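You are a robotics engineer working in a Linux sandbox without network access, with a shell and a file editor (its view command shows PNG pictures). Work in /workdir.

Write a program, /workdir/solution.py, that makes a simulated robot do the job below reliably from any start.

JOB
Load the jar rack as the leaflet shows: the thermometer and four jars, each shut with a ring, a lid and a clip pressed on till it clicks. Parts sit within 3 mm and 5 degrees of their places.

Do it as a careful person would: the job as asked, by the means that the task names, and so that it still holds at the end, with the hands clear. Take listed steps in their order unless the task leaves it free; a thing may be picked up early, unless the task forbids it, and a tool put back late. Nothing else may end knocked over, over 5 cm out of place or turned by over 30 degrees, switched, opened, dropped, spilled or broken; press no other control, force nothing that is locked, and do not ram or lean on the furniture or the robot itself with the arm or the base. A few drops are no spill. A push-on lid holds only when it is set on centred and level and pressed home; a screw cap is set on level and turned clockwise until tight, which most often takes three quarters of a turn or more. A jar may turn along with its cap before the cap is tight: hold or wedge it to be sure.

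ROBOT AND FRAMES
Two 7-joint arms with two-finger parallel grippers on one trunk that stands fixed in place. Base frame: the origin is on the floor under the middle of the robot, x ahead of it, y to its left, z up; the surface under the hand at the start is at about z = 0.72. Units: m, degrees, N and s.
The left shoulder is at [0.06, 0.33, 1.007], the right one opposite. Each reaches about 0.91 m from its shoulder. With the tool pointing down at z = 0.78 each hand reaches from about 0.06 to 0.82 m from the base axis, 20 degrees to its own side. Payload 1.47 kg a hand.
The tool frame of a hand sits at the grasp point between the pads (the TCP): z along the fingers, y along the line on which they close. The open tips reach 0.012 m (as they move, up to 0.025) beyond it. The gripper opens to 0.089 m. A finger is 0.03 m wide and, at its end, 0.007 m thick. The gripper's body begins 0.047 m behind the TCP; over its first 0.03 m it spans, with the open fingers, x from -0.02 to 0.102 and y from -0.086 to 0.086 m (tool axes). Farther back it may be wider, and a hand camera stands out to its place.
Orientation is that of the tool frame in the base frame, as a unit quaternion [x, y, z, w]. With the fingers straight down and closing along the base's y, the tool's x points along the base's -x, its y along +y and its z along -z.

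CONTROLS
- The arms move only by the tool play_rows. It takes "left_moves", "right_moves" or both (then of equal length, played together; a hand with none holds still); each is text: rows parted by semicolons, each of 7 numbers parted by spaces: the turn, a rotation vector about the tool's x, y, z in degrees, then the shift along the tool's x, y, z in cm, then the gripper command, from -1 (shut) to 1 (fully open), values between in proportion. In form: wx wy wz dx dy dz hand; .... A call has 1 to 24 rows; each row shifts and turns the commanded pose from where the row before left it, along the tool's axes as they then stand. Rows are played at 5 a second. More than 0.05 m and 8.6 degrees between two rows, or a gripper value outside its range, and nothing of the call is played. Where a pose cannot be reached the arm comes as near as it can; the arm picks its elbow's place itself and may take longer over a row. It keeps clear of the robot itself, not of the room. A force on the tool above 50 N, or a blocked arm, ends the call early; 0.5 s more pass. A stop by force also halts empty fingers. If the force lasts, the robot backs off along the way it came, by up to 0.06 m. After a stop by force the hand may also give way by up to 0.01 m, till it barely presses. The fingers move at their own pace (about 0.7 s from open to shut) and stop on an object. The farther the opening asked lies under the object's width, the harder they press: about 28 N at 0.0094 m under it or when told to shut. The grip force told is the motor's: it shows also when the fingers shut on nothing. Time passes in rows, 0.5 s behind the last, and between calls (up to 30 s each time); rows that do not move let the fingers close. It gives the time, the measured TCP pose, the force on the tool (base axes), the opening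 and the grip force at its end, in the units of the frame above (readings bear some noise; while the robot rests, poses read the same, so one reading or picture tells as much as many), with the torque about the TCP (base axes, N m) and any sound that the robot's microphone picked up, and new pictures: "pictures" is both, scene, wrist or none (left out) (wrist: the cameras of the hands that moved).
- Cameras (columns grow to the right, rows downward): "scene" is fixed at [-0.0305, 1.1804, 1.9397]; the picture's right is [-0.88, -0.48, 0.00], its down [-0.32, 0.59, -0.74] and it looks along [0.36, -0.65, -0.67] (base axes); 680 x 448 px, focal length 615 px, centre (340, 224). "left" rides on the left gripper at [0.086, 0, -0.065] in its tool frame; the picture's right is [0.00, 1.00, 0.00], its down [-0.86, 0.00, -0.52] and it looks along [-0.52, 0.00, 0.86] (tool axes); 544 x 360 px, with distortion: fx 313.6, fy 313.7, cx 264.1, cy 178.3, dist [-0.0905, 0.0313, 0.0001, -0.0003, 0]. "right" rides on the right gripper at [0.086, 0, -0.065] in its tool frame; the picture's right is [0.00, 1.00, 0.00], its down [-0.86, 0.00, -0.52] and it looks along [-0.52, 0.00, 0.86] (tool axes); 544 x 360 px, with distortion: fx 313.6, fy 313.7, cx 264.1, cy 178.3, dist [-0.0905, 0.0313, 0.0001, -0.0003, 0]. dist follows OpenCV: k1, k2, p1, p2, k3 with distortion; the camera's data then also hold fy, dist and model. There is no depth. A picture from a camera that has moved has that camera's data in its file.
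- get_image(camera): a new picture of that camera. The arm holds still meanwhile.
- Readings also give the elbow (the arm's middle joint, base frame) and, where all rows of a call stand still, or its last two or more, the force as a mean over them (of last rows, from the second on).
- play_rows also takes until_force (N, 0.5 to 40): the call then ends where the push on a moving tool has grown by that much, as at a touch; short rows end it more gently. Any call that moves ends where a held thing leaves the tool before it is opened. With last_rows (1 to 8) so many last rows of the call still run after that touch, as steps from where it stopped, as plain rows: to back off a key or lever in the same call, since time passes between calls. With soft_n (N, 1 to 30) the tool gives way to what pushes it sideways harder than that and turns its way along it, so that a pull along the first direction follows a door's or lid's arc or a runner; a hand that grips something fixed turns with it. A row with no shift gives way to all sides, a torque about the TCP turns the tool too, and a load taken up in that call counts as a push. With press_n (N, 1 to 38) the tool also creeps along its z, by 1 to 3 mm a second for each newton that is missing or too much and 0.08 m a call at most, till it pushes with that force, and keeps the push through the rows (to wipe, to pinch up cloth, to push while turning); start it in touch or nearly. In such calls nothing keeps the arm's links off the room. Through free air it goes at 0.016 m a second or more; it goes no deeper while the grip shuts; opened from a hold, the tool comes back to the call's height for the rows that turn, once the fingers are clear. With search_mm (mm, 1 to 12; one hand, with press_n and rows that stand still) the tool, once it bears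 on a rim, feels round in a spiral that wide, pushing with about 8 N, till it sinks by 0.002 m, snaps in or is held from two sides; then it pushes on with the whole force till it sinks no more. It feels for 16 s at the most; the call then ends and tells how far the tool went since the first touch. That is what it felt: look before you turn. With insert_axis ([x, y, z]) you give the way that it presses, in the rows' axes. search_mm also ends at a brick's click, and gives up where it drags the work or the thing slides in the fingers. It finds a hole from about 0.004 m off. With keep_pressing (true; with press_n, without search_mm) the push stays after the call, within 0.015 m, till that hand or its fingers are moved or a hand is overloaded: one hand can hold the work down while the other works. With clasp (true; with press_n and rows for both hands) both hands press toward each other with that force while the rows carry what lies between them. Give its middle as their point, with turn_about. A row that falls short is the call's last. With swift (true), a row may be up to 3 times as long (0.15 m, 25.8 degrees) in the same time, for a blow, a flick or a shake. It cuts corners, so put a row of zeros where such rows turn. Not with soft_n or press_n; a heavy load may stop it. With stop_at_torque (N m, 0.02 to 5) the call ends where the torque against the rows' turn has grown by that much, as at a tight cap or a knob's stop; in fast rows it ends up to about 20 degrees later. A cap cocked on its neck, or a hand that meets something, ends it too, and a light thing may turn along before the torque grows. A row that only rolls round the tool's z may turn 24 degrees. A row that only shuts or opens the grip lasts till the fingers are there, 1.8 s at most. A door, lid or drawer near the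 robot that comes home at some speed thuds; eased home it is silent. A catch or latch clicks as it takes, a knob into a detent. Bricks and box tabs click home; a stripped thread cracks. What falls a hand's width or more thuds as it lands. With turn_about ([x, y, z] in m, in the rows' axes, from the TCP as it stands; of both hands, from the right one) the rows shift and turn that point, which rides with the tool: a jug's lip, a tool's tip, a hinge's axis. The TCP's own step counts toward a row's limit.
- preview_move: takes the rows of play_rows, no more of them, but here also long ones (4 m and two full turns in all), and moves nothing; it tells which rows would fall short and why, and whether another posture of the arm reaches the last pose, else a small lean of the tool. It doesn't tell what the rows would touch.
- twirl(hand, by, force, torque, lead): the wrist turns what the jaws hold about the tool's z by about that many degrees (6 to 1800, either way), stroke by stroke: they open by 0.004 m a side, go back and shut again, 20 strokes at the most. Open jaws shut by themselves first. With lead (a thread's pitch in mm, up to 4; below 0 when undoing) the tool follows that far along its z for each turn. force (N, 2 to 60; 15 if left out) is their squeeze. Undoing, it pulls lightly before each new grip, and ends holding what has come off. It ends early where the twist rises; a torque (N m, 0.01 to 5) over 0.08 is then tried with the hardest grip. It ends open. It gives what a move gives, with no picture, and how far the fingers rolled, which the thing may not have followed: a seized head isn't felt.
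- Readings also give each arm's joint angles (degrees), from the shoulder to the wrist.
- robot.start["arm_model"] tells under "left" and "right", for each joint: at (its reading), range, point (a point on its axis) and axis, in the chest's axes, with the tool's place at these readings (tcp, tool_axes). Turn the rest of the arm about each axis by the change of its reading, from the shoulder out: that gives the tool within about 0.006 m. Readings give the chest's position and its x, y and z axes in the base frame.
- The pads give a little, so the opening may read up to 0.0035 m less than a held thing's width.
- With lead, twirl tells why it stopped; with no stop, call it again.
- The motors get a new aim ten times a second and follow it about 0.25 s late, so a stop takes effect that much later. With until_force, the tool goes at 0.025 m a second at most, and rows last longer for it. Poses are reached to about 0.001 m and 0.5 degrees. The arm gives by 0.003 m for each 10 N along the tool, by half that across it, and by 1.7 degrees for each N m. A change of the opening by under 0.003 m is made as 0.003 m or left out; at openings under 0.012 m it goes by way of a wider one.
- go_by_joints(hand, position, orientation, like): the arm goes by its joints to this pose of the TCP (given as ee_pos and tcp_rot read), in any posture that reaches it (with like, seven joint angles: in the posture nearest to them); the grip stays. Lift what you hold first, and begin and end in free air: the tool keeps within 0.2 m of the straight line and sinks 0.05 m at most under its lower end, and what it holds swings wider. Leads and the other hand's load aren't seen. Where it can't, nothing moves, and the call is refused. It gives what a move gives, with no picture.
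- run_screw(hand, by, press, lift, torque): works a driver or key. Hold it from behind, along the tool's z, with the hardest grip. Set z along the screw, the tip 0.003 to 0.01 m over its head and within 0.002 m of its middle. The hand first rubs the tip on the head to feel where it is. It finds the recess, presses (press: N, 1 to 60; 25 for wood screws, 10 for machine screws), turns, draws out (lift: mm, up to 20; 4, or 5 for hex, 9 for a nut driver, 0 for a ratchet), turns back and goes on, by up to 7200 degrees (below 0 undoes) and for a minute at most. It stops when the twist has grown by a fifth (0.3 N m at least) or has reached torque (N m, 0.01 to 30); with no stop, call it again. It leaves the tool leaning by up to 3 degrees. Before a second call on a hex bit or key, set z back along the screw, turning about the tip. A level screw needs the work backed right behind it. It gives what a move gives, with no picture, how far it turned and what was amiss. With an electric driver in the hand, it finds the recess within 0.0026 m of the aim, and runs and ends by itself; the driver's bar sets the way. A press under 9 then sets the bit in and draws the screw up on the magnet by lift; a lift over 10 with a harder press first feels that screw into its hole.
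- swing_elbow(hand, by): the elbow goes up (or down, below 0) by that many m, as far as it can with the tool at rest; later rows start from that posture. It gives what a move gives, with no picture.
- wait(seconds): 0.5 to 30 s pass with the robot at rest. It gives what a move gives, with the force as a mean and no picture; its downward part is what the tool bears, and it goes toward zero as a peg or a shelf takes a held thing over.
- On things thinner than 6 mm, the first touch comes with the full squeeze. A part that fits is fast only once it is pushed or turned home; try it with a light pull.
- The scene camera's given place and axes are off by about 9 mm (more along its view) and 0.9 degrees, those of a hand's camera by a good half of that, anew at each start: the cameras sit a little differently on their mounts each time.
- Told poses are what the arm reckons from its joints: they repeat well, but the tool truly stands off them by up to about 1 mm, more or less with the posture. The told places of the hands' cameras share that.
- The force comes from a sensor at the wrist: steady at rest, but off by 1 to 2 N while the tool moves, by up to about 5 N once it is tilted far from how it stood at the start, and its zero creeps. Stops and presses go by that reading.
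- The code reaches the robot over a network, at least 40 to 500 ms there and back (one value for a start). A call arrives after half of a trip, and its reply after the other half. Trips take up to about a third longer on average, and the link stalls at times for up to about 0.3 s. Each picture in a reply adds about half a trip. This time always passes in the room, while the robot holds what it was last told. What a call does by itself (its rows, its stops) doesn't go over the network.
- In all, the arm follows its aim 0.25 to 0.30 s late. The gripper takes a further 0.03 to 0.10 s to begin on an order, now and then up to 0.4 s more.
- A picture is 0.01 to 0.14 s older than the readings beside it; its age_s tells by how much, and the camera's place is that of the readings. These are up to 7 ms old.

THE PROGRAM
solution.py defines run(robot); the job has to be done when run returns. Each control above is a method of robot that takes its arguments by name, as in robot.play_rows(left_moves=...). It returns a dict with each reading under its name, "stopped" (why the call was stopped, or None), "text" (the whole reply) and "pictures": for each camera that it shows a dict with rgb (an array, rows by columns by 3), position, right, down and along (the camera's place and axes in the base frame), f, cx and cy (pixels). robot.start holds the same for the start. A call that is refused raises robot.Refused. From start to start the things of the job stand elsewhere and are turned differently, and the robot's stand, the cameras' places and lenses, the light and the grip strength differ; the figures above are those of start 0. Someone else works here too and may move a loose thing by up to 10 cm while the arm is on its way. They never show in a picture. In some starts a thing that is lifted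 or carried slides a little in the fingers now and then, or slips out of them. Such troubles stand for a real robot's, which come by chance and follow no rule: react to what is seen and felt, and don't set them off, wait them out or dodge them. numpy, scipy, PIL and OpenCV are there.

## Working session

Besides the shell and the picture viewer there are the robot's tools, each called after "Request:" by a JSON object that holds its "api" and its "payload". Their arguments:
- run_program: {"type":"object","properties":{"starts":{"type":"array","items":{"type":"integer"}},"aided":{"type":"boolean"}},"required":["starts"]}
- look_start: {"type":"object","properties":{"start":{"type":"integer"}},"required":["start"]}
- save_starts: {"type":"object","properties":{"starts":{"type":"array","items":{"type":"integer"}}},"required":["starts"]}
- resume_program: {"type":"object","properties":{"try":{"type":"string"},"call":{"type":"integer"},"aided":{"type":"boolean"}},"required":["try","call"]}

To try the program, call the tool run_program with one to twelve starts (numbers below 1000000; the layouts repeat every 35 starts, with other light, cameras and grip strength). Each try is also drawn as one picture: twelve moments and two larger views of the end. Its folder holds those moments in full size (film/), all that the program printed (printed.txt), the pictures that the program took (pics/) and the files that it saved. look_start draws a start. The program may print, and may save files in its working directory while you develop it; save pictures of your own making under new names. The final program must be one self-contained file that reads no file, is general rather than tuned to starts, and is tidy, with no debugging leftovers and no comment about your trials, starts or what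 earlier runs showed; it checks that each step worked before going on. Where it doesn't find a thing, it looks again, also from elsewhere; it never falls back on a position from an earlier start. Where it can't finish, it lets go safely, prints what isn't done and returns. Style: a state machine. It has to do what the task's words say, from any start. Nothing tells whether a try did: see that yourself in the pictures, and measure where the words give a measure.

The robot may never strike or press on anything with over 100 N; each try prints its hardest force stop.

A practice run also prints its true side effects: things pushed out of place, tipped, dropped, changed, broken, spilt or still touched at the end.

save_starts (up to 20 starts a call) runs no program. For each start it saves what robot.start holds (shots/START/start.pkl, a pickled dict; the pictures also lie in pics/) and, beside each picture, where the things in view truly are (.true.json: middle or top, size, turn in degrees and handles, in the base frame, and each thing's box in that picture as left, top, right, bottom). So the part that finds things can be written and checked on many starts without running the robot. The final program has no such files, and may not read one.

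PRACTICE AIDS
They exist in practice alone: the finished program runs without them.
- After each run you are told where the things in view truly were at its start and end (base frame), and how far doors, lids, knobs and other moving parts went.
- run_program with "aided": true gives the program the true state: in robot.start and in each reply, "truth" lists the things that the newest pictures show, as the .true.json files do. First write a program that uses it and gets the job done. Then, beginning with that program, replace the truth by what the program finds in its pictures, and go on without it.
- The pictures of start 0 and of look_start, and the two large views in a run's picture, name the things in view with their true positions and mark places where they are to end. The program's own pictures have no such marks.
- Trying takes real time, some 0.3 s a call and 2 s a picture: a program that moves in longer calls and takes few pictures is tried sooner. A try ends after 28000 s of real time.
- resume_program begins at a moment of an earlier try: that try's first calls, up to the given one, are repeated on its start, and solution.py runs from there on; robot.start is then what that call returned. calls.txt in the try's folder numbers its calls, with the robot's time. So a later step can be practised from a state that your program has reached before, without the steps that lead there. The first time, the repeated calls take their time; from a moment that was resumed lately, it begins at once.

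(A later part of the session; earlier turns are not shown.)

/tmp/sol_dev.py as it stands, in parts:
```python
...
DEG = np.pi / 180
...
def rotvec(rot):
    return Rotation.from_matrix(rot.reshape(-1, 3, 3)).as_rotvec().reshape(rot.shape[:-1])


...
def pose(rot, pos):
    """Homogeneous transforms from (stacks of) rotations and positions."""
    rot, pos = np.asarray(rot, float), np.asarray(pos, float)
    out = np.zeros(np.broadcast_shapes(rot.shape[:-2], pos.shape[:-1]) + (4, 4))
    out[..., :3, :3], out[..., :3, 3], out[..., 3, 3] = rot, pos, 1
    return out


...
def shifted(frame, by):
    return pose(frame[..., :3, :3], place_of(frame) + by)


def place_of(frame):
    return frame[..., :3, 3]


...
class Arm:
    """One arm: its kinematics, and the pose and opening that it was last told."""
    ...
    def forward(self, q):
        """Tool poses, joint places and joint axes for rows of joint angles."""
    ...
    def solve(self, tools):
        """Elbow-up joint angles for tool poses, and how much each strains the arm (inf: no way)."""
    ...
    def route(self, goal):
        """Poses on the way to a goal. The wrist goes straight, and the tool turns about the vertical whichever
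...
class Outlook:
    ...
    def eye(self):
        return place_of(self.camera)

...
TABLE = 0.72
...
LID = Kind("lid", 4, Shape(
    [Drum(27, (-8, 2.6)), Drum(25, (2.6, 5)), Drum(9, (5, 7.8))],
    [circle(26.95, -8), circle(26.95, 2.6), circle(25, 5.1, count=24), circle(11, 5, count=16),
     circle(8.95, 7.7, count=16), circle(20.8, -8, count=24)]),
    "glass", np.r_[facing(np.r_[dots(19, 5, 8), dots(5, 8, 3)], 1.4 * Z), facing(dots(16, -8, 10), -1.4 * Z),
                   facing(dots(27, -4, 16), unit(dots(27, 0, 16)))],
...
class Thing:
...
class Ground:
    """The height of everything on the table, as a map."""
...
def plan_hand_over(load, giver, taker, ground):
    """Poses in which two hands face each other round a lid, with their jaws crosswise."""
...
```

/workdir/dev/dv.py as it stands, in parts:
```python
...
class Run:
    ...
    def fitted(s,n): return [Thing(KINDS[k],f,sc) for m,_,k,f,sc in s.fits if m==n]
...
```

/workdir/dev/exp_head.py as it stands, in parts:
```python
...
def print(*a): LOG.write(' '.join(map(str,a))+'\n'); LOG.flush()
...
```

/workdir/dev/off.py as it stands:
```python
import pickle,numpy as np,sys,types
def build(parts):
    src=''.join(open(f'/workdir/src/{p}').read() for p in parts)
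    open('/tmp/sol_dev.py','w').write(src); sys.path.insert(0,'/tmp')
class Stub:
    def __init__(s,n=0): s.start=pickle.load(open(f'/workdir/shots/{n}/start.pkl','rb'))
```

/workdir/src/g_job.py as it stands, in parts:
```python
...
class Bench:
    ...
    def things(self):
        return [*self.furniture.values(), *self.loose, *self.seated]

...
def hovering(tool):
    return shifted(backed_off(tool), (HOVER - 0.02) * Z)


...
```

```bash
cd /workdir; sed -n 120,300p src/c_view.py
```

```text
    """

    def __init__(self, solids, edges, flanks=(), screens=None):
        self.solids, self.edges = solids, np.concatenate(edges)
        self.screens = solids if screens is None else screens
        self.flanks = np.array([(side * radius, z) for radius, heights in flanks for z in heights
                                for side in (-1, 1)]).reshape(-1, 2) / 1000
        self.size = np.linalg.norm(self.edges[:, :3], axis=1).max()

    @cached_property
    def skin(self):
        return np.concatenate([solid.skin(0.005) for solid in self.solids])

    def outline(self, frames, eye):
        """Edge points and tangents in the base frame, and which of them face the eye."""
        rot = frames[..., :3, :3]
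        eye = (eye - place_of(frames))[..., None, :] @ rot
        rows = np.broadcast_to(self.edges, frames.shape[:-2] + self.edges.shape)
        if len(self.flanks):
            radius, height = self.flanks.T[..., None]
            toward = unit(eye * [1, 1, 0])
            cos = np.abs(radius) / np.maximum(apart(eye, 0 * Z)[..., None], np.abs(radius))
            points = (np.abs(radius) * cos * toward + radius * np.sqrt(1 - cos ** 2) * np.cross(Z, toward)
                      + height * Z)
            rows = np.concatenate([rows, np.concatenate([points, 0 * points + Z], -1)], -2)
        shown = ~hidden(self.screens, rows[..., :3], eye)
        return apply(frames, rows[..., :3]), rows[..., 3:] @ np.swapaxes(rot, -1, -2), shown


def finger_solids(gap, slack=0.0):
    half, tip = 500 * gap, 1000 * tip_depth(gap)
    return [Block((-15, 15), sorted((side * half, side * (half + thick + 1000 * slack))), (tip - far, tip - near))
            for side in (-1, 1) for thick, near, far in ((7, 0, 13), (13, 13, 32), (25, 32, 60))]


# ---------------------------------------------------------------- pictures

def grain_of(image, faint):
    """Edge normals as doubled angles, of length 1 on a clear edge."""
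    gx, gy = (cv2.Sobel(image, -1, *order, scale=1 / 8) for order in ((1, 0), (0, 1)))
    xx, yy, xy = dot(gx, gx), dot(gy, gy), dot(gx, gy)
    return np.dstack([xx - yy, 2 * xy]) / (xx + yy + faint ** 2 + 1e-6)[..., None]


def doubled(normals):
    return np.stack([normals[..., 0] ** 2 - normals[..., 1] ** 2, 2 * normals[..., 0] * normals[..., 1]], -1)


class Lens:
    """A hand camera, with what is learnt about it: where it truly sits, and how it renders the table's colour."""

    def __init__(self, picture):
        self.focal = np.array([picture["f"], picture["fy"]])
        self.centre = np.array([picture["cx"], picture["cy"]])
        self.dist, self.size = picture["dist"], picture["rgb"].shape[:2]
        self.mount, self.table = CAMERA_MOUNT, None


class Outlook:
    """What a hand camera has in sight at a pose of the tool and an opening of the fingers."""

    def __init__(self, lens, tool, gap):
        self.lens, self.tool, self.gap = lens, tool, gap

    @property
    def camera(self):
        return self.tool @ self.lens.mount

    @property
    def eye(self):
        return place_of(self.camera)

    def project(self, points):
        camera = self.camera
        x, y, z = np.tensordot(camera[:3, :3].T, points - place_of(camera), (1, -1))
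        x, y = x / np.maximum(z, 1e-4), y / np.maximum(z, 1e-4)
        k1, k2, p1, p2, k3 = self.lens.dist
        square = np.minimum(x * x + y * y, 2)
        gain = 1 + square * (k1 + square * (k2 + square * k3)) + 2 * (p2 * x + p1 * y)
        return np.stack([x * gain + p2 * square, y * gain + p1 * square], -1) * self.lens.focal + self.lens.centre

    @cached_property
    def free(self):
        """The pixels that the hand's own fingers leave free."""
        free = np.ones(self.lens.size, np.float32)
        for solid in finger_solids(self.gap):
            corners = solid.corners + 0.001 * np.sign(solid.corners - solid.corners.mean(0))
            pixels = np.clip(self.project(apply(self.tool, corners)), -2000, 2000)
            cv2.fillConvexPoly(free, cv2.convexHull(pixels.round().astype(np.int32)), 0)
        return free

    @staticmethod
    def sample(image, pixels):
        """The image's values at pixel places; zero outside."""
        flat = pixels.reshape(-1, 2).astype(np.float32)
        rows = np.resize(flat, (-(-len(flat) // 1024), min(len(flat), 1024), 2))
        values = cv2.remap(image, rows, None, cv2.INTER_LINEAR).reshape((-1,) + image.shape[2:])
        return values[:len(flat)].reshape(pixels.shape[:-1] + image.shape[2:])

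    def inside(self, pixels):
        x, y = np.moveaxis(pixels, -1, 0)
        return (x > 3) & (y > 3) & (x < self.lens.size[1] - 4) & (y < self.lens.size[0] - 4)

    def sees(self, pixels):
        return (self.sample(self.free, pixels) > 0.99) & self.inside(pixels)

    def normals(self, points, tangents):
        pixels = self.project(points)
        return pixels, unit(self.project(points + 1e-4 * tangents) - pixels)[..., ::-1] * [1, -1]

    def scale(self, point):
        """Pixels per metre at a point."""
        return self.lens.focal[0] / np.linalg.norm(point - self.eye)


class View(Outlook):
    """One picture of a hand camera."""

    def __init__(self, picture, lens, gap):
        axes = Rotation.from_matrix(np.c_[picture["right"], picture["down"], picture["along"]]).as_matrix()
        super().__init__(lens, pose(axes, picture["position"]) @ np.linalg.inv(CAMERA_MOUNT), gap)
        rgb = picture["rgb"].astype(np.float32)
        noise = np.median(np.abs(cv2.Laplacian(rgb[..., 1], -1)))
        self.smooth = cv2.GaussianBlur(rgb, (0, 0), np.clip(0.5 + 0.03 * noise, 0.6, 0.9))
        self.light = cv2.GaussianBlur(self.smooth.mean(-1), (0, 0), 2) + 0.3 * np.median(self.smooth)

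    @cached_property
    def grain(self):
        return grain_of(self.smooth, 0.05 * self.light)

    @cached_property
    def chroma(self):
        level = np.log(self.smooth + 4)
        return level[..., ::2] - level[..., 1:2]

    @cached_property
    def paints(self):
        """How much each pixel looks like each material, with the table's colour as the white balance."""
        red, blue = np.moveaxis(self.chroma - self.lens.table, -1, 0)
        bright = np.log((self.smooth.max(-1) + 4) / (np.median(self.smooth.max(-1)) + 4))

        def near(to_red, to_blue, spread):
            return np.exp(-(((red - to_red) ** 2 + (blue - to_blue) ** 2) / spread ** 2) ** 2)

        paints = {
            "table": near(0, -0.01, 0.10),
            "steel": near(0.14, -0.07, 0.085) * ramp(bright, 0.6, 0.3),
            "glass": np.maximum(near(0.05, -0.17, 0.09), 0.7 * ramp(self.smooth.min(-1), 205, 235)),
            "paper": near(0.16, -0.11, 0.10) * ramp(bright, -0.45, -0.1),
            "wood": ramp(blue, -0.25, -0.35) * ramp(blue, -1.2, -0.9) * ramp(red, 0.2, 0.3) * ramp(red, 0.8, 0.65),
            "rubber": ramp(red, 0.6, 0.85) * ramp(red + 1.6 * blue, 0.3, 0),
            "red": ramp(red + blue, 0, 0.08) * ramp(red, 0.18, 0.26),
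            "dark": ramp(bright, 0.2, -0.6) * ramp(blue, -1.0, -0.4) * ramp(red, 0.9, 0.5)}
        return {name: (255 * paint).astype(np.uint8) for name, paint in paints.items()}

    def paint(self, name, pixels):
        return self.sample(self.paints[name], pixels) / 255

    def edges(self, points, tangents, reach):
        """For each sample the offset in pixels to the edge next to it, its clearness, and pixels per metre."""
        pixels, normal = self.normals(points, tangents)
        steps = np.arange(-reach - 1, reach + 1.01, 0.5)
        line = pixels[:, None] + steps[:, None] * normal[:, None]
        profile = np.stack([self.sample(self.smooth, line + along * normal[:, None, ::-1] * [1, -1])
                            for along in (-1, 0, 1)])
        across = np.linalg.norm(profile.mean(0)[:, 2:] - profile.mean(0)[:, :-2], axis=-1)
        along = np.linalg.norm(profile[2] - profile[0], axis=-1)[:, 2:-2] / 2
        before, here, after = across[:, :-2], across[:, 1:-1], across[:, 2:]
        clear = np.clip(here - 1.5 * along, 0, None) * (here > before) * (here >= after)
        clear = clear ** 2 / (clear ** 2 + (0.045 * self.sample(self.light, pixels)[:, None]) ** 2 + 1e-6)
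        offset = steps[2:-2] + 0.25 * (before - after) / np.minimum(before - 2 * here + after, -1e-9)
        best = np.arange(len(points)), np.argmax(clear * np.exp(-(steps[2:-2] / reach) ** 2), 1)
        slope = np.stack([np.sum((self.project(points + 1e-4 * axis) - pixels) * normal, -1)
                          for axis in (X, Y, Z)], -1) / 1e-4
        return np.clip(offset[best], -reach, reach), clear[best], slope
```

```bash
cd /workdir; cat src/e_find.py
```

```text
# ---------------------------------------------------------------- finding things in pictures

FLAT = np.array([1, 1, 0.001, 0.001, 0.001, 1])
VIEW_ERROR = 0.0003
TIPS = np.array([0, -12, 12, -24, 24]) * DEG
score_of = attrgetter("score")


def agreement(shape, frames, views, slop, masked=True):
    """For each of many poses, how well the pictures' edges run along the shape's outline, give or take slop."""
    total, count = np.zeros(len(frames)), np.zeros(len(frames))
    for view in views:
        if not view.inside(view.project(apply(frames[::1 + len(frames) // 8], shape.edges[:, :3]))).any():
            continue
        grain = cv2.GaussianBlur(view.grain, (0, 0), np.clip(0.6 * slop * view.scale(place_of(frames[0])), 0.5, 8))
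        for first in range(0, len(frames), 160):
            part = slice(first, first + 160)
            points, tangents, shown = shape.outline(frames[part], view.eye)
            pixels, normal = view.normals(points, tangents)
            shown &= view.sees(pixels) if masked else view.inside(pixels)
            total[part] += np.sum(dot(view.sample(grain, pixels), doubled(normal)) * shown, -1)
            count[part] += shown.sum(-1)
    return total / (count + 0.3 * count.max() + 1)


def uncovered(points, view, others):
    """Which of a cluster of points none of the other things hides."""
    middle = points.reshape(-1, 3).mean(0)
    way, size = view.eye - middle, np.linalg.norm(points - middle, axis=-1).max()
    free = np.ones(points.shape[:-1], bool)
    for other in others:
        along = np.clip((other.place - middle) @ way / (way @ way), 0, 1)
        if np.linalg.norm(middle + along * way - other.place) < size + other.kind.shape.size:
            free &= ~other.hides(points + 0.003 * unit(view.eye - points), view.eye)
    return free


def likeness(kind, frames, views, others=()):
    """For each of many poses, how much the kind's paint shows on it rather than beside it."""
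    shares = []
    for marks in kind.marks, kind.beside:
        total, count = 0, 0.1
        for view in views:
            points, shown = shown_marks(marks, frames, view.eye)
            pixels, shown = view.project(points), shown * uncovered(points, view, others)
            seen = shown * view.sees(pixels)
            total += np.sum(view.paint(kind.paint, pixels) * seen, -1)
            count += seen.sum(-1) + 0.3 * shown.sum(-1) / len(views)
        shares.append(total / count)
    return 1.15 * (shares[0] - 0.7 * shares[1])


def in_sight(shape, frames, view, masked=True):
    points, tangents, shown = shape.outline(frames, view.eye)
    pixels = view.project(points)
    return points, tangents, shown & (view.sees(pixels) if masked else view.inside(pixels))


def exposure(thing, outlook, others):
    """How many of a thing's edge samples would show."""
    points, _, shown = in_sight(thing.kind.shape, thing.frame, outlook)
    return np.sum(shown & uncovered(points, outlook, others))


def sightings(shape, frame, view, reach, others=(), masked=True):
    """The shape's visible edge samples, with offset, clearness and slope of the edges found there."""
    points, tangents, shown = in_sight(shape, frame, view, masked)
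    shown &= uncovered(points, view, others)
    if not shown.any():
        return np.zeros((0, 3)), np.zeros(0), np.zeros(0), np.zeros((0, 3))
    return points[shown], *view.edges(points[shown], tangents[shown], reach)


def leverage(points, slope, pivot):
    """How edge offsets answer to a shift along, and a turn about, the pivot's axes."""
    return np.c_[slope @ pivot[:3, :3], np.cross(points - place_of(pivot), slope) @ pivot[:3, :3]]


def robust_step(rows, offsets, clear, spread, moved, reach):
    """The step that explains the offsets best, given each unknown's spread and how far it has moved."""
    rows, step = rows * spread, np.zeros(len(spread))
    for _ in range(5):
        weight = clear / (1 + ((offsets - rows @ step) / max(0.4, reach / 3)) ** 2)
        step = np.linalg.solve((rows.T * weight) @ rows + np.eye(len(spread)),
                               (rows.T * weight) @ offsets - moved / spread)
    return step * spread


def settle(kind, frame, views, spread, others=(), axes=np.eye(3), reaches=(3, 3, 2, 2)):
    """Pulls a pose onto the pictures' edges; each picture may be off a little. The score tells how much shows there."""
    spread = np.r_[spread, np.full(3 * len(views), VIEW_ERROR * (len(views) > 1) + 1e-6)]
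    moved = np.zeros(len(spread))
    for reach in reaches:
        seen = [sightings(kind.shape, shifted(frame, nudge), view, reach, others)
                for view, nudge in zip(views, moved[6:].reshape(-1, 3))]
        points, offsets, clear, slope = map(np.concatenate, zip(*seen))
        pivot = pose(axes, place_of(frame))
        rows = np.c_[leverage(points, slope, pivot), block_diag(*[sighting[3] for sighting in seen])]
        step = robust_step(rows, offsets, clear, spread, moved, reach)
        frame, moved = pivot @ motion(step[:6]) @ np.linalg.inv(pivot) @ frame, moved + step
    slack = 0.5 + 0.0003 * np.linalg.norm(slope, axis=1)
    found = np.sum(clear * np.exp(-((offsets - rows @ step) / slack) ** 2))
    found /= 0.7 * len(clear) + 0.3 * sum(in_sight(kind.shape, frame, view)[2].sum() for view in views) + 10
    return Thing(kind, frame, found * np.clip(kind.plain + likeness(kind, frame[None], views, others)[0], 0, 1))


def narrow(kind, frames, views, slop, spread, others=(), axes=np.eye(3), tries=4):
    """The best fit near any of many rough poses: rank, scatter and rank again, then settle the best few."""
    dice = np.random.default_rng(0)
    scatter, given = spread / spread[:3].max(), frames[:len(frames) == 1]
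    while True:
        merit = agreement(kind.shape, frames, views, slop) + 0.3 * likeness(kind, frames, views)
        frames = frames[np.argsort(-merit)[:16]]
        if slop < 0.0015:
            break
        steps = dice.normal(size=(len(frames), 320 // len(frames), 6)) * scatter * 0.7 * slop
        steps[:, 0] = 0
        pivots = pose(axes, place_of(frames))[:, None]
        frames = (pivots @ motion(steps) @ np.linalg.inv(pivots) @ frames[:, None]).reshape(-1, 4, 4)
        slop *= 0.55
    fits = [settle(kind, frame, views, spread, others, axes) for frame in (*given, *frames[:tries])]
    return max(fits, key=score_of)


def looseness(kind, shift=0.004):
    """The spread of a pose: its shift, and a turn that moves the thing's rim as far."""
    return shift * np.r_[1, 1, 1, np.ones(3) / kind.shape.size]


def track(thing, views, others, slop=0.004):
    """The thing where the pictures show it now, if it has but slid a little."""
    others = [other for other in others if other is not thing]
    return narrow(thing.kind, thing.frame[None], views, slop, FLAT * looseness(thing.kind), others)


def showing(views, point):
    return [view for view in views if view.sees(view.project(point[None]))[0]]


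def find_furniture(kind, views, others):
    """Looks all over the table, but for the others' places, for one of the large things."""
    spots = grid(np.arange(0.25, 1.05, 0.035), around(0.7, 0.035), [TABLE])
    spots = spots[np.all([apart(spots, other.place) > 0.1 for other in others] + [spots[:, 2] > 0], 0)]
    frames = pose(headings(15)[:1 if kind is RACK else 24 if kind is LEAFLET else 6, None], spots).reshape(-1, 4, 4)
    frames = frames[np.argsort(-likeness(kind, frames, views))]
    fits, (tries, step) = [], (6, 0.04) if kind is LEAFLET else (16, 0.2)
    while len(fits) < tries and not any(fit.score > max(1.3 * kind.sure, 0.38) for fit in fits):
        away = apart(place_of(frames), place_of(frames[0]))
        best, frames = frames[away < 0.1][:12], frames[away > step]
        for twist in headings(15, 90) if kind is RACK else UPRIGHT if kind is LEAFLET else headings(90):
            fits.append(narrow(kind, best @ pose(twist, 0 * Z), views, 0.02, FLAT * looseness(kind), tries=1))
    return max(fits, key=score_of)


class Planes:
    """The pictures laid onto level planes and averaged there: edges agree at the height where they truly are."""
    CELL, STOREY, BORDER = 0.002, 0.004, 40

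    def __init__(self, views, middle, reach):
        self.views, self.made = views, {}
        xs, ys = (middle[i] + around(reach[i] + self.BORDER * self.CELL, self.CELL) for i in (0, 1))
        self.points = grid(xs, ys, [0]).reshape(len(xs), len(ys), 3)

    def layers(self, storey, paint):
        """The two parts of the edges' doubled normals, and the paint."""
        if (storey, paint) not in self.made:
            total, count = 0, 0.5
            for view in self.views:
                pixels = view.project(self.points + storey * self.STOREY * Z)
                seen = cv2.erode(view.sees(pixels).astype(np.float32), None)[..., None]
                grain = grain_of(view.sample(view.smooth, pixels), 0.05 * view.sample(view.light, pixels))
                total, count = total + seen * np.dstack([grain * [-1, 1], view.paint(paint, pixels)]), count + seen
            self.made[storey, paint] = cv2.split(cv2.GaussianBlur((total / count).astype(np.float32), (0, 0), 0.7))
        return self.made[storey, paint]

    def match(self, kind, frame):
        """For each cell, how well the kind would fit there, turned and raised like the frame."""
        points, tangents, shown = kind.shape.outline(frame, 10 * Z)
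        shown = np.flatnonzero(shown & (np.abs(tangents[:, 2]) < 0.7))
        shown = shown[::1 + len(shown) // 45]
        points, tangents = points[shown], unit(tangents[shown] * (1, 1, 0))
        normals = doubled(np.cross(tangents, Z)) / (len(shown) + 8)
        beyond = points + 0.035 * tangents * np.sign(dot(points, tangents))[:, None]
        terms = [(point, layer, weight * normal[layer]) for places, weight in ((points, 1), (beyond, -0.6))
                 for point, normal in zip(places, normals) for layer in (0, 1)]
        for marks, weight in (kind.marks, 0.3), (kind.beside, -0.2):
            points, shown = shown_marks(marks, frame, 10 * Z)
            terms += [(point, 2, weight * share / shown.sum()) for point, share in zip(points, shown) if share]
        rows, columns = np.array(self.points.shape[:2]) - 2 * self.BORDER
        merit = np.zeros((rows, columns), np.float32)
        for point, layer, weight in terms:
            i, j = np.clip(np.rint(point[:2] / self.CELL).astype(int) + self.BORDER, 0, 2 * self.BORDER)
            image = self.layers(round(point[2] / self.STOREY), kind.paint)[layer]
            cv2.scaleAdd(image[i:i + rows, j:j + columns], weight, merit, merit)
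        return merit

    def search(self, kind):
        """Rough poses of all that looks like the kind, best first."""
        ways = [np.concatenate([kind.resting(leaning(360 if kind.spins and pitch % 180 == 0 else 10, pitch), floor)
                                for floor in floors]) for pitch, floors in kind.rests]
        spots = self.points[self.BORDER:-self.BORDER, self.BORDER:-self.BORDER]
        merits, rough = [], []
        for frames in ways + [kind.resting(turns, TABLE) for turns in kind.leans]:
            best, which = 0, 0
            for index, frame in enumerate(frames):
                merit = self.match(kind, frame)
                best, which = np.maximum(merit, best), np.where(merit > best, index, which)
            peaks = (best == cv2.dilate(best, np.ones((11, 11)))) & (best > 0.15)
            merits.append(best[peaks])
            rough.append(shifted(frames[which[peaks]], spots[peaks]))
        return np.concatenate(rough)[np.argsort(-np.concatenate(merits))]


def air_under(thing, others):
    """The gap between a thing and what is under it; below zero if it would stick in that."""
    points, inset = apply(thing.frame, thing.kind.shape.skin), 0.0012
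    gap = points[:, 2].min() - TABLE
    for other in others:
        if other.kind is not LEAFLET and apart(other.place, thing.place) < other.kind.shape.size + 0.04:
            inverse = np.linalg.inv(other.frame)
            hit = first_hit(other.kind.shape.solids, apply(inverse, points + 0.01 * Z),
                            apply(inverse, points - 0.09 * Z), inset)
            gap = min(gap, 0.1 * np.min(hit, where=hit > 0, initial=1) - 0.01 - inset)
    return gap


def at_rest(thing, views, others=()):
    """The thing as it would lie firm on a floor, if it nearly does; that is the likelier pose."""
    kind, frame = thing.kind, thing.frame
    for pitch, floors in kind.rests:
        up = frame[2, :3] * (1, 1, 0) if kind.spins else np.sign(frame[2, 1]) * Y
        up = np.sin(pitch * DEG) * unit(up) + np.cos(pitch * DEG) * Z
        if frame[2, :3] @ up > np.cos(8 * DEG):
            turns = aligning(frame[:3, :3] @ up, Z) @ frame[None, :3, :3]
            firm = min((kind.resting(turns, floor)[0] for floor in floors), key=lambda f: abs(f[2, 3] - frame[2, 3]))
            if abs(firm[2, 3] - frame[2, 3]) < 0.005:
                firm = settle(kind, shifted(firm, thing.place * (1, 1, 0)), views, FLAT * looseness(kind), others)
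                return Thing(kind, firm.frame, 1.12 * firm.score)
    return Thing(kind, frame)


def refit(kind, frame, views, others=(), slop=0.003, tips=(0,)):
    """The resting thing near a rough pose, which is also tried tipped about its x by each of the angles."""
    views = showing(views, place_of(frame))
    if not views:
        return Thing(kind, frame)
    fits = [narrow(kind, frame @ pose(turn(X, [tip]), 0 * Z), views, slop, looseness(kind), others, tries=2)
            for tip in tips]
    if kind.spins and abs(frame[2, 2]) < 0.5:
        reversed_ = pose(turn(Z, np.pi) @ frame[:3, :3], place_of(frame) + np.outer(around(0.012, 0.004), frame[:3, 2]))
        fits.append(narrow(kind, reversed_, views, slop, looseness(kind), others, tries=2))
    fits += [at_rest(fit, views, others) for fit in fits]
    for fit in fits:
        fit.score *= 1 - 0.25 * ramp(abs(air_under(fit, others)), 0.001, 0.005)
    return max(fits, key=score_of)


def find_parts(kind, planes, others=(), likely=()):
    """All that may be parts of a kind on the floors or at the likely poses, best first, but for the other things."""
    def fresh(place, known):
        return all(np.linalg.norm(place - thing.place) > 0.02 for thing in known if thing.kind is kind)

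    fits = [refit(kind, frame, planes.views, others, slop) for frame in likely for slop in (0.002, 0.006)]
    for frame in planes.search(kind):
        away = np.array([np.linalg.norm(fit.place - place_of(frame)) for fit in fits])
        taken = any(gap < 0.045 and fit.score > 0.5 for gap, fit in zip(away, fits)) and kind.spins
        if fresh(place_of(frame), others) and not taken and np.sum(away < 0.02) < 3:
            fits.append(refit(kind, frame, planes.views, others))
        if len(fits) > 2 * len(likely) + kind.count * (4 if kind.spins else 9):
            break
    found = []
    for fit in sorted(fits, key=score_of, reverse=True):
        if fit.score > 0.8 * kind.sure and fresh(fit.place, [*found, *others]):
            found.append(fit)
    return found


def spun_like(thing, frame):
    """The thing's pose; if it is round, spun about its axis to be most like the frame."""
    if not thing.kind.spins:
        return thing.frame
    return pose(aligning(frame[:3, 2], thing.frame[:3, 2]) @ frame[:3, :3], thing.place)


def lies_at(kind, frame, views, others, tolerance=0.004):
    """The thing, if the pictures show it within a tolerance of a pose, and no lean or lift fits them better."""
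    firm = narrow(kind, frame[None], views, 0.003, FLAT * looseness(kind), others)
    free = narrow(kind, frame[None], views, 0.004, looseness(kind), others)
    for fit in firm, free:
        if (fit.score > max(0.7 * kind.sure, free.score / 1.12) and abs(fit.place[2] - frame[2, 3]) < 0.003
                and apart(fit.place, place_of(frame)) < tolerance
                and angle_between(spun_like(fit, frame), frame) < tolerance / 0.045):
            return Thing(kind, pose(firm.frame[:3, :3], (*fit.place[:2], frame[2, 3])), fit.score)
    return None


def measure_load(load, view):
    """Where a held thing is in the tool's frame. It may have slid or turned between the pads, but seldom has."""
    kind, frame, axes = load.kind, view.tool @ load.frame, view.tool[:3, :3]
    sliding, turning = (looseness(kind) * (1, 0.1, 1, 0.1, share, 0.1) for share in (0.1, 1))
    fits = {1.0: settle(kind, frame, [view], sliding * (0.2, 1, 0.2, 1, 1, 1), axes=axes),
            1.1: narrow(kind, frame[None], [view], 0.004, sliding, axes=axes),
            1.25: narrow(kind, frame[None], [view], 0.006, turning, axes=axes)}
    best = fits[max(fits, key=lambda doubt: fits[doubt].score / doubt)]
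    if best.score < 0.8 * kind.sure:
        return Thing(kind, load.frame, best.score)
    return Thing(kind, np.linalg.inv(view.tool) @ spun_like(best, frame), best.score)


def tool_for_load(load, target, like):
    """The tool's pose that brings a held thing to a target; of many such poses, the one most like the given."""
    return spun_like(Thing(load.kind, target), like @ load.frame) @ np.linalg.inv(load.frame)


def learn_table(lens, views):
    """The table's colour is the commonest one among the lit pixels."""
    chroma = np.concatenate([view.chroma[view.smooth.max(-1) > 0.6 * np.median(view.smooth)] for view in views])
    counts, bins, _ = np.histogram2d(*chroma.T, bins=around(0.6, 0.01))
    peak = np.unravel_index(np.argmax(ndimage.gaussian_filter(counts, 1.5)), counts.shape)
    lens.table = (bins[list(peak)] + 0.005).astype(np.float32)


def find_mount(lens, finger_views):
    """A first place of the camera on the hand, from where the fingers show."""
    shifts = grid(around(0.022, 0.002), around(0.016, 0.002), around(0.022, 0.002))
    lens.mount = CAMERA_MOUNT
    merit = sum(agreement(finger_shape(view.gap), view.tool @ pose(UPRIGHT, -shifts), [view], 0.0015, masked=False)
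                for view in finger_views)
    lens.mount = shifted(CAMERA_MOUNT, shifts[np.argmax(merit)])


def calibrate(lens, finger_views, views, things):
    """Fits the camera's place on the hand and the poses of flat things together."""
    spread = np.r_[[0.003] * 3, [0.6 * DEG] * 3, np.concatenate([FLAT * looseness(t.kind) for t in things])]
    moved = np.zeros(len(spread))
    for reach in 6, 5, 4, 3, 3, 2, 2, 2:
        rows, offsets, clear = [], [], []
        sources = [(view, 0, sightings(finger_shape(view.gap), view.tool, view, reach + 2, masked=False))
                   for view in finger_views]
        sources += [(view, 6 * slot, sightings(thing.kind.shape, thing.frame, view, reach, set(things) - {thing}))
                    for view in views for slot, thing in enumerate(things, 1)]
        for view, slot, (points, offset, weight, slope) in sources:
            block = np.zeros((len(points), len(spread)))
            block[:, :6] = -leverage(points, slope, view.camera)
            if slot:
                block[:, slot:slot + 6] = leverage(points, slope, pose(np.eye(3), things[slot // 6 - 1].place))
            rows, offsets, clear = rows + [block], offsets + [offset], clear + [weight * (1 if slot else 2)]
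        step = robust_step(*map(np.concatenate, (rows, offsets, clear)), spread, moved, reach)
        moved += step
        lens.mount = lens.mount @ motion(step[:6])
        for thing, part in zip(things, step[6:].reshape(-1, 6)):
            thing.frame = pose(turn(part[3:], 1.0) @ thing.frame[:3, :3], thing.place + part[:3])
```

```bash
cd /workdir; cat dev/pv.py | head -60; dev/r <<'E'
r=Run('029_start59')
st=Stub(59)
arms=[Arm(st,s) for s in ('left','right')]
L,R=arms
for n,q0 in ((41,[56,12,-47,134,14,38,120]),(84,[-27,10,36,134,-10,38,-127])):
    lid=r.fitted(n)[-1]
    aim=r.pics[n]['aim']; tool=pose(aim[:3,:3],[0.4942,0.2613,0.7492])
    load=Thing(LID,np.linalg.inv(tool)@lid.frame)
    g=Ground(TABLE,r.things(n))
    offer,grip=plan_hand_over(load,L,R,g)
    print(np.round(offer,2)); q,s=L.solve(offer[None]); print(np.round(q/DEG),s, 'tool z at grasp',aim[:3,2])
    L.aim=hovering(tool); L.reading=dict(L.reading); L.reading['left_joint angles']=q0
    way=L.route(offer)
    q=np.radians(q0)
    for w in way:
        for _ in range(20):
            now,points,axes=L.forward(q[None])
            e=np.r_[place_of(w)-place_of(now[0]),0.3*rotvec(w[:3,:3]@now[0,:3,:3].T)]
            J=np.concatenate([np.cross(axes[0],place_of(now[0])-points[0]),0.3*axes[0]],1)
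            q=q+np.linalg.solve(J@J.T+1e-4*np.eye(7),J@e)
        print(np.round(1000*place_of(w)),np.round(w[:3,2],2),np.round(q/DEG))
E
```

```text
# perception test helpers
import sys,os,time; sys.path.insert(0,'/workdir/dev')
os.environ['OPENBLAS_NUM_THREADS']='1'
from off import *; build(['a_base.py','b_arm.py','c_view.py','d_kinds.py','e_find.py']+[p for p in ('f_plan.py',) if os.path.exists('/workdir/src/'+p)]); from sol_dev import *
from data import load; from sheet import sheet
np.set_printoptions(precision=1,suppress=True,linewidth=170); cv2.setNumThreads(1)
ALL=(35,36,42,47,55,60,59,65,43,46,52,53,57,66,39)
NAMES={'jar rack':RACK,'cherry jar':JAR,'rubber sealing ring':RING,'glass jar lid':LID,'preserving thermometer':THERMOMETER,'spring clip':CLIP}
def views(s):
    d=load(s); L={v['side']:Lens(v['pic']) for v in d['views']}; V=[]
    for v in d['views']:
        w=View(v['pic'],L[v['side']],v['gap']); w.rgb=v['pic']['rgb']; w.tag=v['tag']; w.side=v['side']; V.append(w)
    return V,L,d['truth']
def draw(v,things,k=2,box=None):
    im=cv2.resize((255*(v.rgb[...,::-1]/255.)**.8).astype(np.uint8),None,fx=k,fy=k,interpolation=cv2.INTER_CUBIC)
    for t in things:
        P,T,sh=t.kind.shape.outline(t.frame,v.eye)
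        for p in (v.project(P[sh])+.5)*k-.5:
            if np.abs(p).max()<5000: cv2.circle(im,tuple((p*16).round().astype(int)),14,(0,255,0),-1,cv2.LINE_AA,4)
        p=(v.project(t.place[None])[0]*k)
        if np.abs(p).max()<5000: cv2.putText(im,'%.2f'%t.score,tuple(p.astype(int)),0,.45,(255,0,255),1)
    return im
def crop(v,things,c,half,size=300):
    k=size/2/(half*v.scale(c)); im=draw(v,things,k); u=(v.project(c[None])[0]+.5)*k
    return cv2.getRectSubPix(im,(size,size),(float(u[0]),float(u[1])))
def rmout():
    if os.path.exists('/workdir/out/a.png'): os.remove('/workdir/out/a.png')
def calibrated(s):
    V,L,T=views(s); c,fr=pickle.load(open(f'/tmp/cal_{s}.pkl','rb'))
    for k,l in L.items(): l.mount,l.table=c[k]
    return V,[Thing(k,f) for k,f in zip(FURNITURE,fr)],T
def report(found,T,kind):
    tr=[t for t in T if NAMES[t['name']] is kind]; out=[]; used=set()
    for f in found:
        d=[np.linalg.norm(f.place-t['centre']) for t in tr]; i=int(np.argmin(d))
        if d[i]<.025: used.add(i); out.append('%.2f/%.1f/%d'%(f.score,d[i]*1000,round(tilt_of(f.frame)/DEG-tr[i]['tilt'])))
        else: out.append('%.2f@%d,%d,%d,t%d'%(f.score,*(f.place*1000),tilt_of(f.frame)/DEG))
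    return ' '.join(out+['MISS%s t%d'%(tr[i]['centre'],tr[i]['tilt']) for i in range(len(tr)) if i not in used])
[[ 0.8  0.6 -0.   0.7]
 [-0.  -0.  -1.   0. ]
 [-0.6  0.8 -0.   1. ]
 [ 0.   0.   0.   1. ]]
[[ 2. 38.  6. 91. 91. 82.  0.]] [0.8] tool z at grasp [ 0. -0. -1.]Traceback (most recent call last):
  File "/tmp/scratch_10023.py", line 13, in <module>
    L.aim=hovering(tool); L.reading=dict(L.reading); L.reading['left_joint angles']=q0
          ^^^^^^^^
NameError: name 'hovering' is not defined
```

```bash
cd /workdir; cat > /tmp/ho.py <<'E'
r=Run('029_start59')
st=Stub(59)
arms=[Arm(st,s) for s in ('left','right')]
L,R=arms
for n,q0 in ((41,[56,12,-47,134,14,38,120]),(84,[-27,10,36,134,-10,38,-127])):
    lid=r.fitted(n)[-1]
    aim=r.pics[n]['aim']; tool=pose(aim[:3,:3],[0.4942,0.2613,0.7492])
    load=Thing(LID,np.linalg.inv(tool)@lid.frame)
    g=Ground(TABLE,r.things(n))
    offer,grip=plan_hand_over(load,L,R,g)
    q,s=L.solve(offer[None]); print(np.round(q/DEG),s, 'tool z at grasp',aim[:3,2])
    L.aim=shifted(tool,.07*Z); L.reading=dict(L.reading); L.reading['left_joint angles']=q0
    way=L.route(offer)
    q=np.radians(q0)
    for i,w in enumerate(way):
        for _ in range(20):
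            now,points,axes=L.forward(q[None])
            e=np.r_[place_of(w)-place_of(now[0]),0.3*rotvec(w[:3,:3]@now[0,:3,:3].T)]
            J=np.concatenate([np.cross(axes[0],place_of(now[0])-points[0]),0.3*axes[0]],1)
            q=q+np.linalg.solve(J@J.T+1e-4*np.eye(7),J@e)
        if i%3==0: print(np.round(1000*place_of(w)),np.round(w[:3,2],2),np.round(q/DEG))
E
dev/r < /tmp/ho.py
```

```text
[[ 2. 38.  6. 91. 91. 82.  0.]] [0.8] tool z at grasp [ 0. -0. -1.]
[494. 261. 819.] [ 0. -0. -1.] [ 56.  12. -47. 134.  14.  39. 120.]
[585. 237. 817.] [ 0.2 -0.1 -1. ] [ 43.  21. -32. 127.  35.  24.  90.]
[654. 185. 832.] [ 0.4 -0.3 -0.8] [ 24.  26. -11. 115.  61.  18.  53.]
[692. 122. 864.] [ 0.5 -0.6 -0.7] [ 13.  30.   2. 105.  82.  26.  22.]
[695.  64. 909.] [ 0.4 -0.8 -0.5] [  6.  32.   8. 100.  89.  43.   6.]
[673.  28. 962.] [ 0.2 -1.  -0.2] [ 0. 35. 11. 95. 89. 64.  1.]
[[  2.  38.   6.  91.  91.  82. 134.]] [0.8] tool z at grasp [ 0.  0. -1.]
[494. 261. 819.] [ 0.  0. -1.] [ -27.   10.   36.  134.  -10.   38. -127.]
[529. 250. 816.] [ 0.1 -0.1 -1. ] [ -24.   14.   32.  132.  -10.   31. -105.]
[569. 259. 815.] [ 0.2 -0.  -1. ] [-16.  17.  24. 129. -18.  24. -79.]
[601. 287. 818.] [ 0.3  0.1 -0.9] [ -6.  19.  11. 126. -29.  21. -48.]
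[617. 330. 823.] [ 0.3  0.3 -0.9] [  4.  20.  -2. 123. -41.  24. -19.]
[609. 376. 831.] [ 0.2  0.5 -0.9] [ 11.  20.  -9. 120. -46.  34.   5.]
[577. 414. 841.] [ 0.1  0.6 -0.8] [ 15.  21. -13. 118. -45.  48.  22.]
[527. 431. 853.] [-0.2  0.7 -0.7] [ 18.  21. -15. 115. -39.  65.  36.]
[469. 420. 868.] [-0.4  0.6 -0.7] [ 20.  23. -16. 111. -30.  83.  48.]
[417. 378. 884.] [-0.7  0.4 -0.6] [ 21.  26. -16. 106. -17.  99.  60.]
[385. 310. 902.] [-0.9  0.2 -0.5] [ 21.  30. -17.  99.   0. 113.  74.]
[384. 226. 922.] [-0.9 -0.2 -0.4] [ 21.  33. -19.  94.  21. 121.  92.]
[419. 141. 942.] [-0.8 -0.5 -0.3] [ 20.  35. -20.  93.  45. 122. 110.]
[488.  71. 963.] [-0.6 -0.8 -0.2] [ 19.  36. -19.  94.  68. 114. 125.]
[581.  29. 985.] [-0.2 -1.  -0.1] [ 19.  38. -17.  93.  89. 102. 133.]
```

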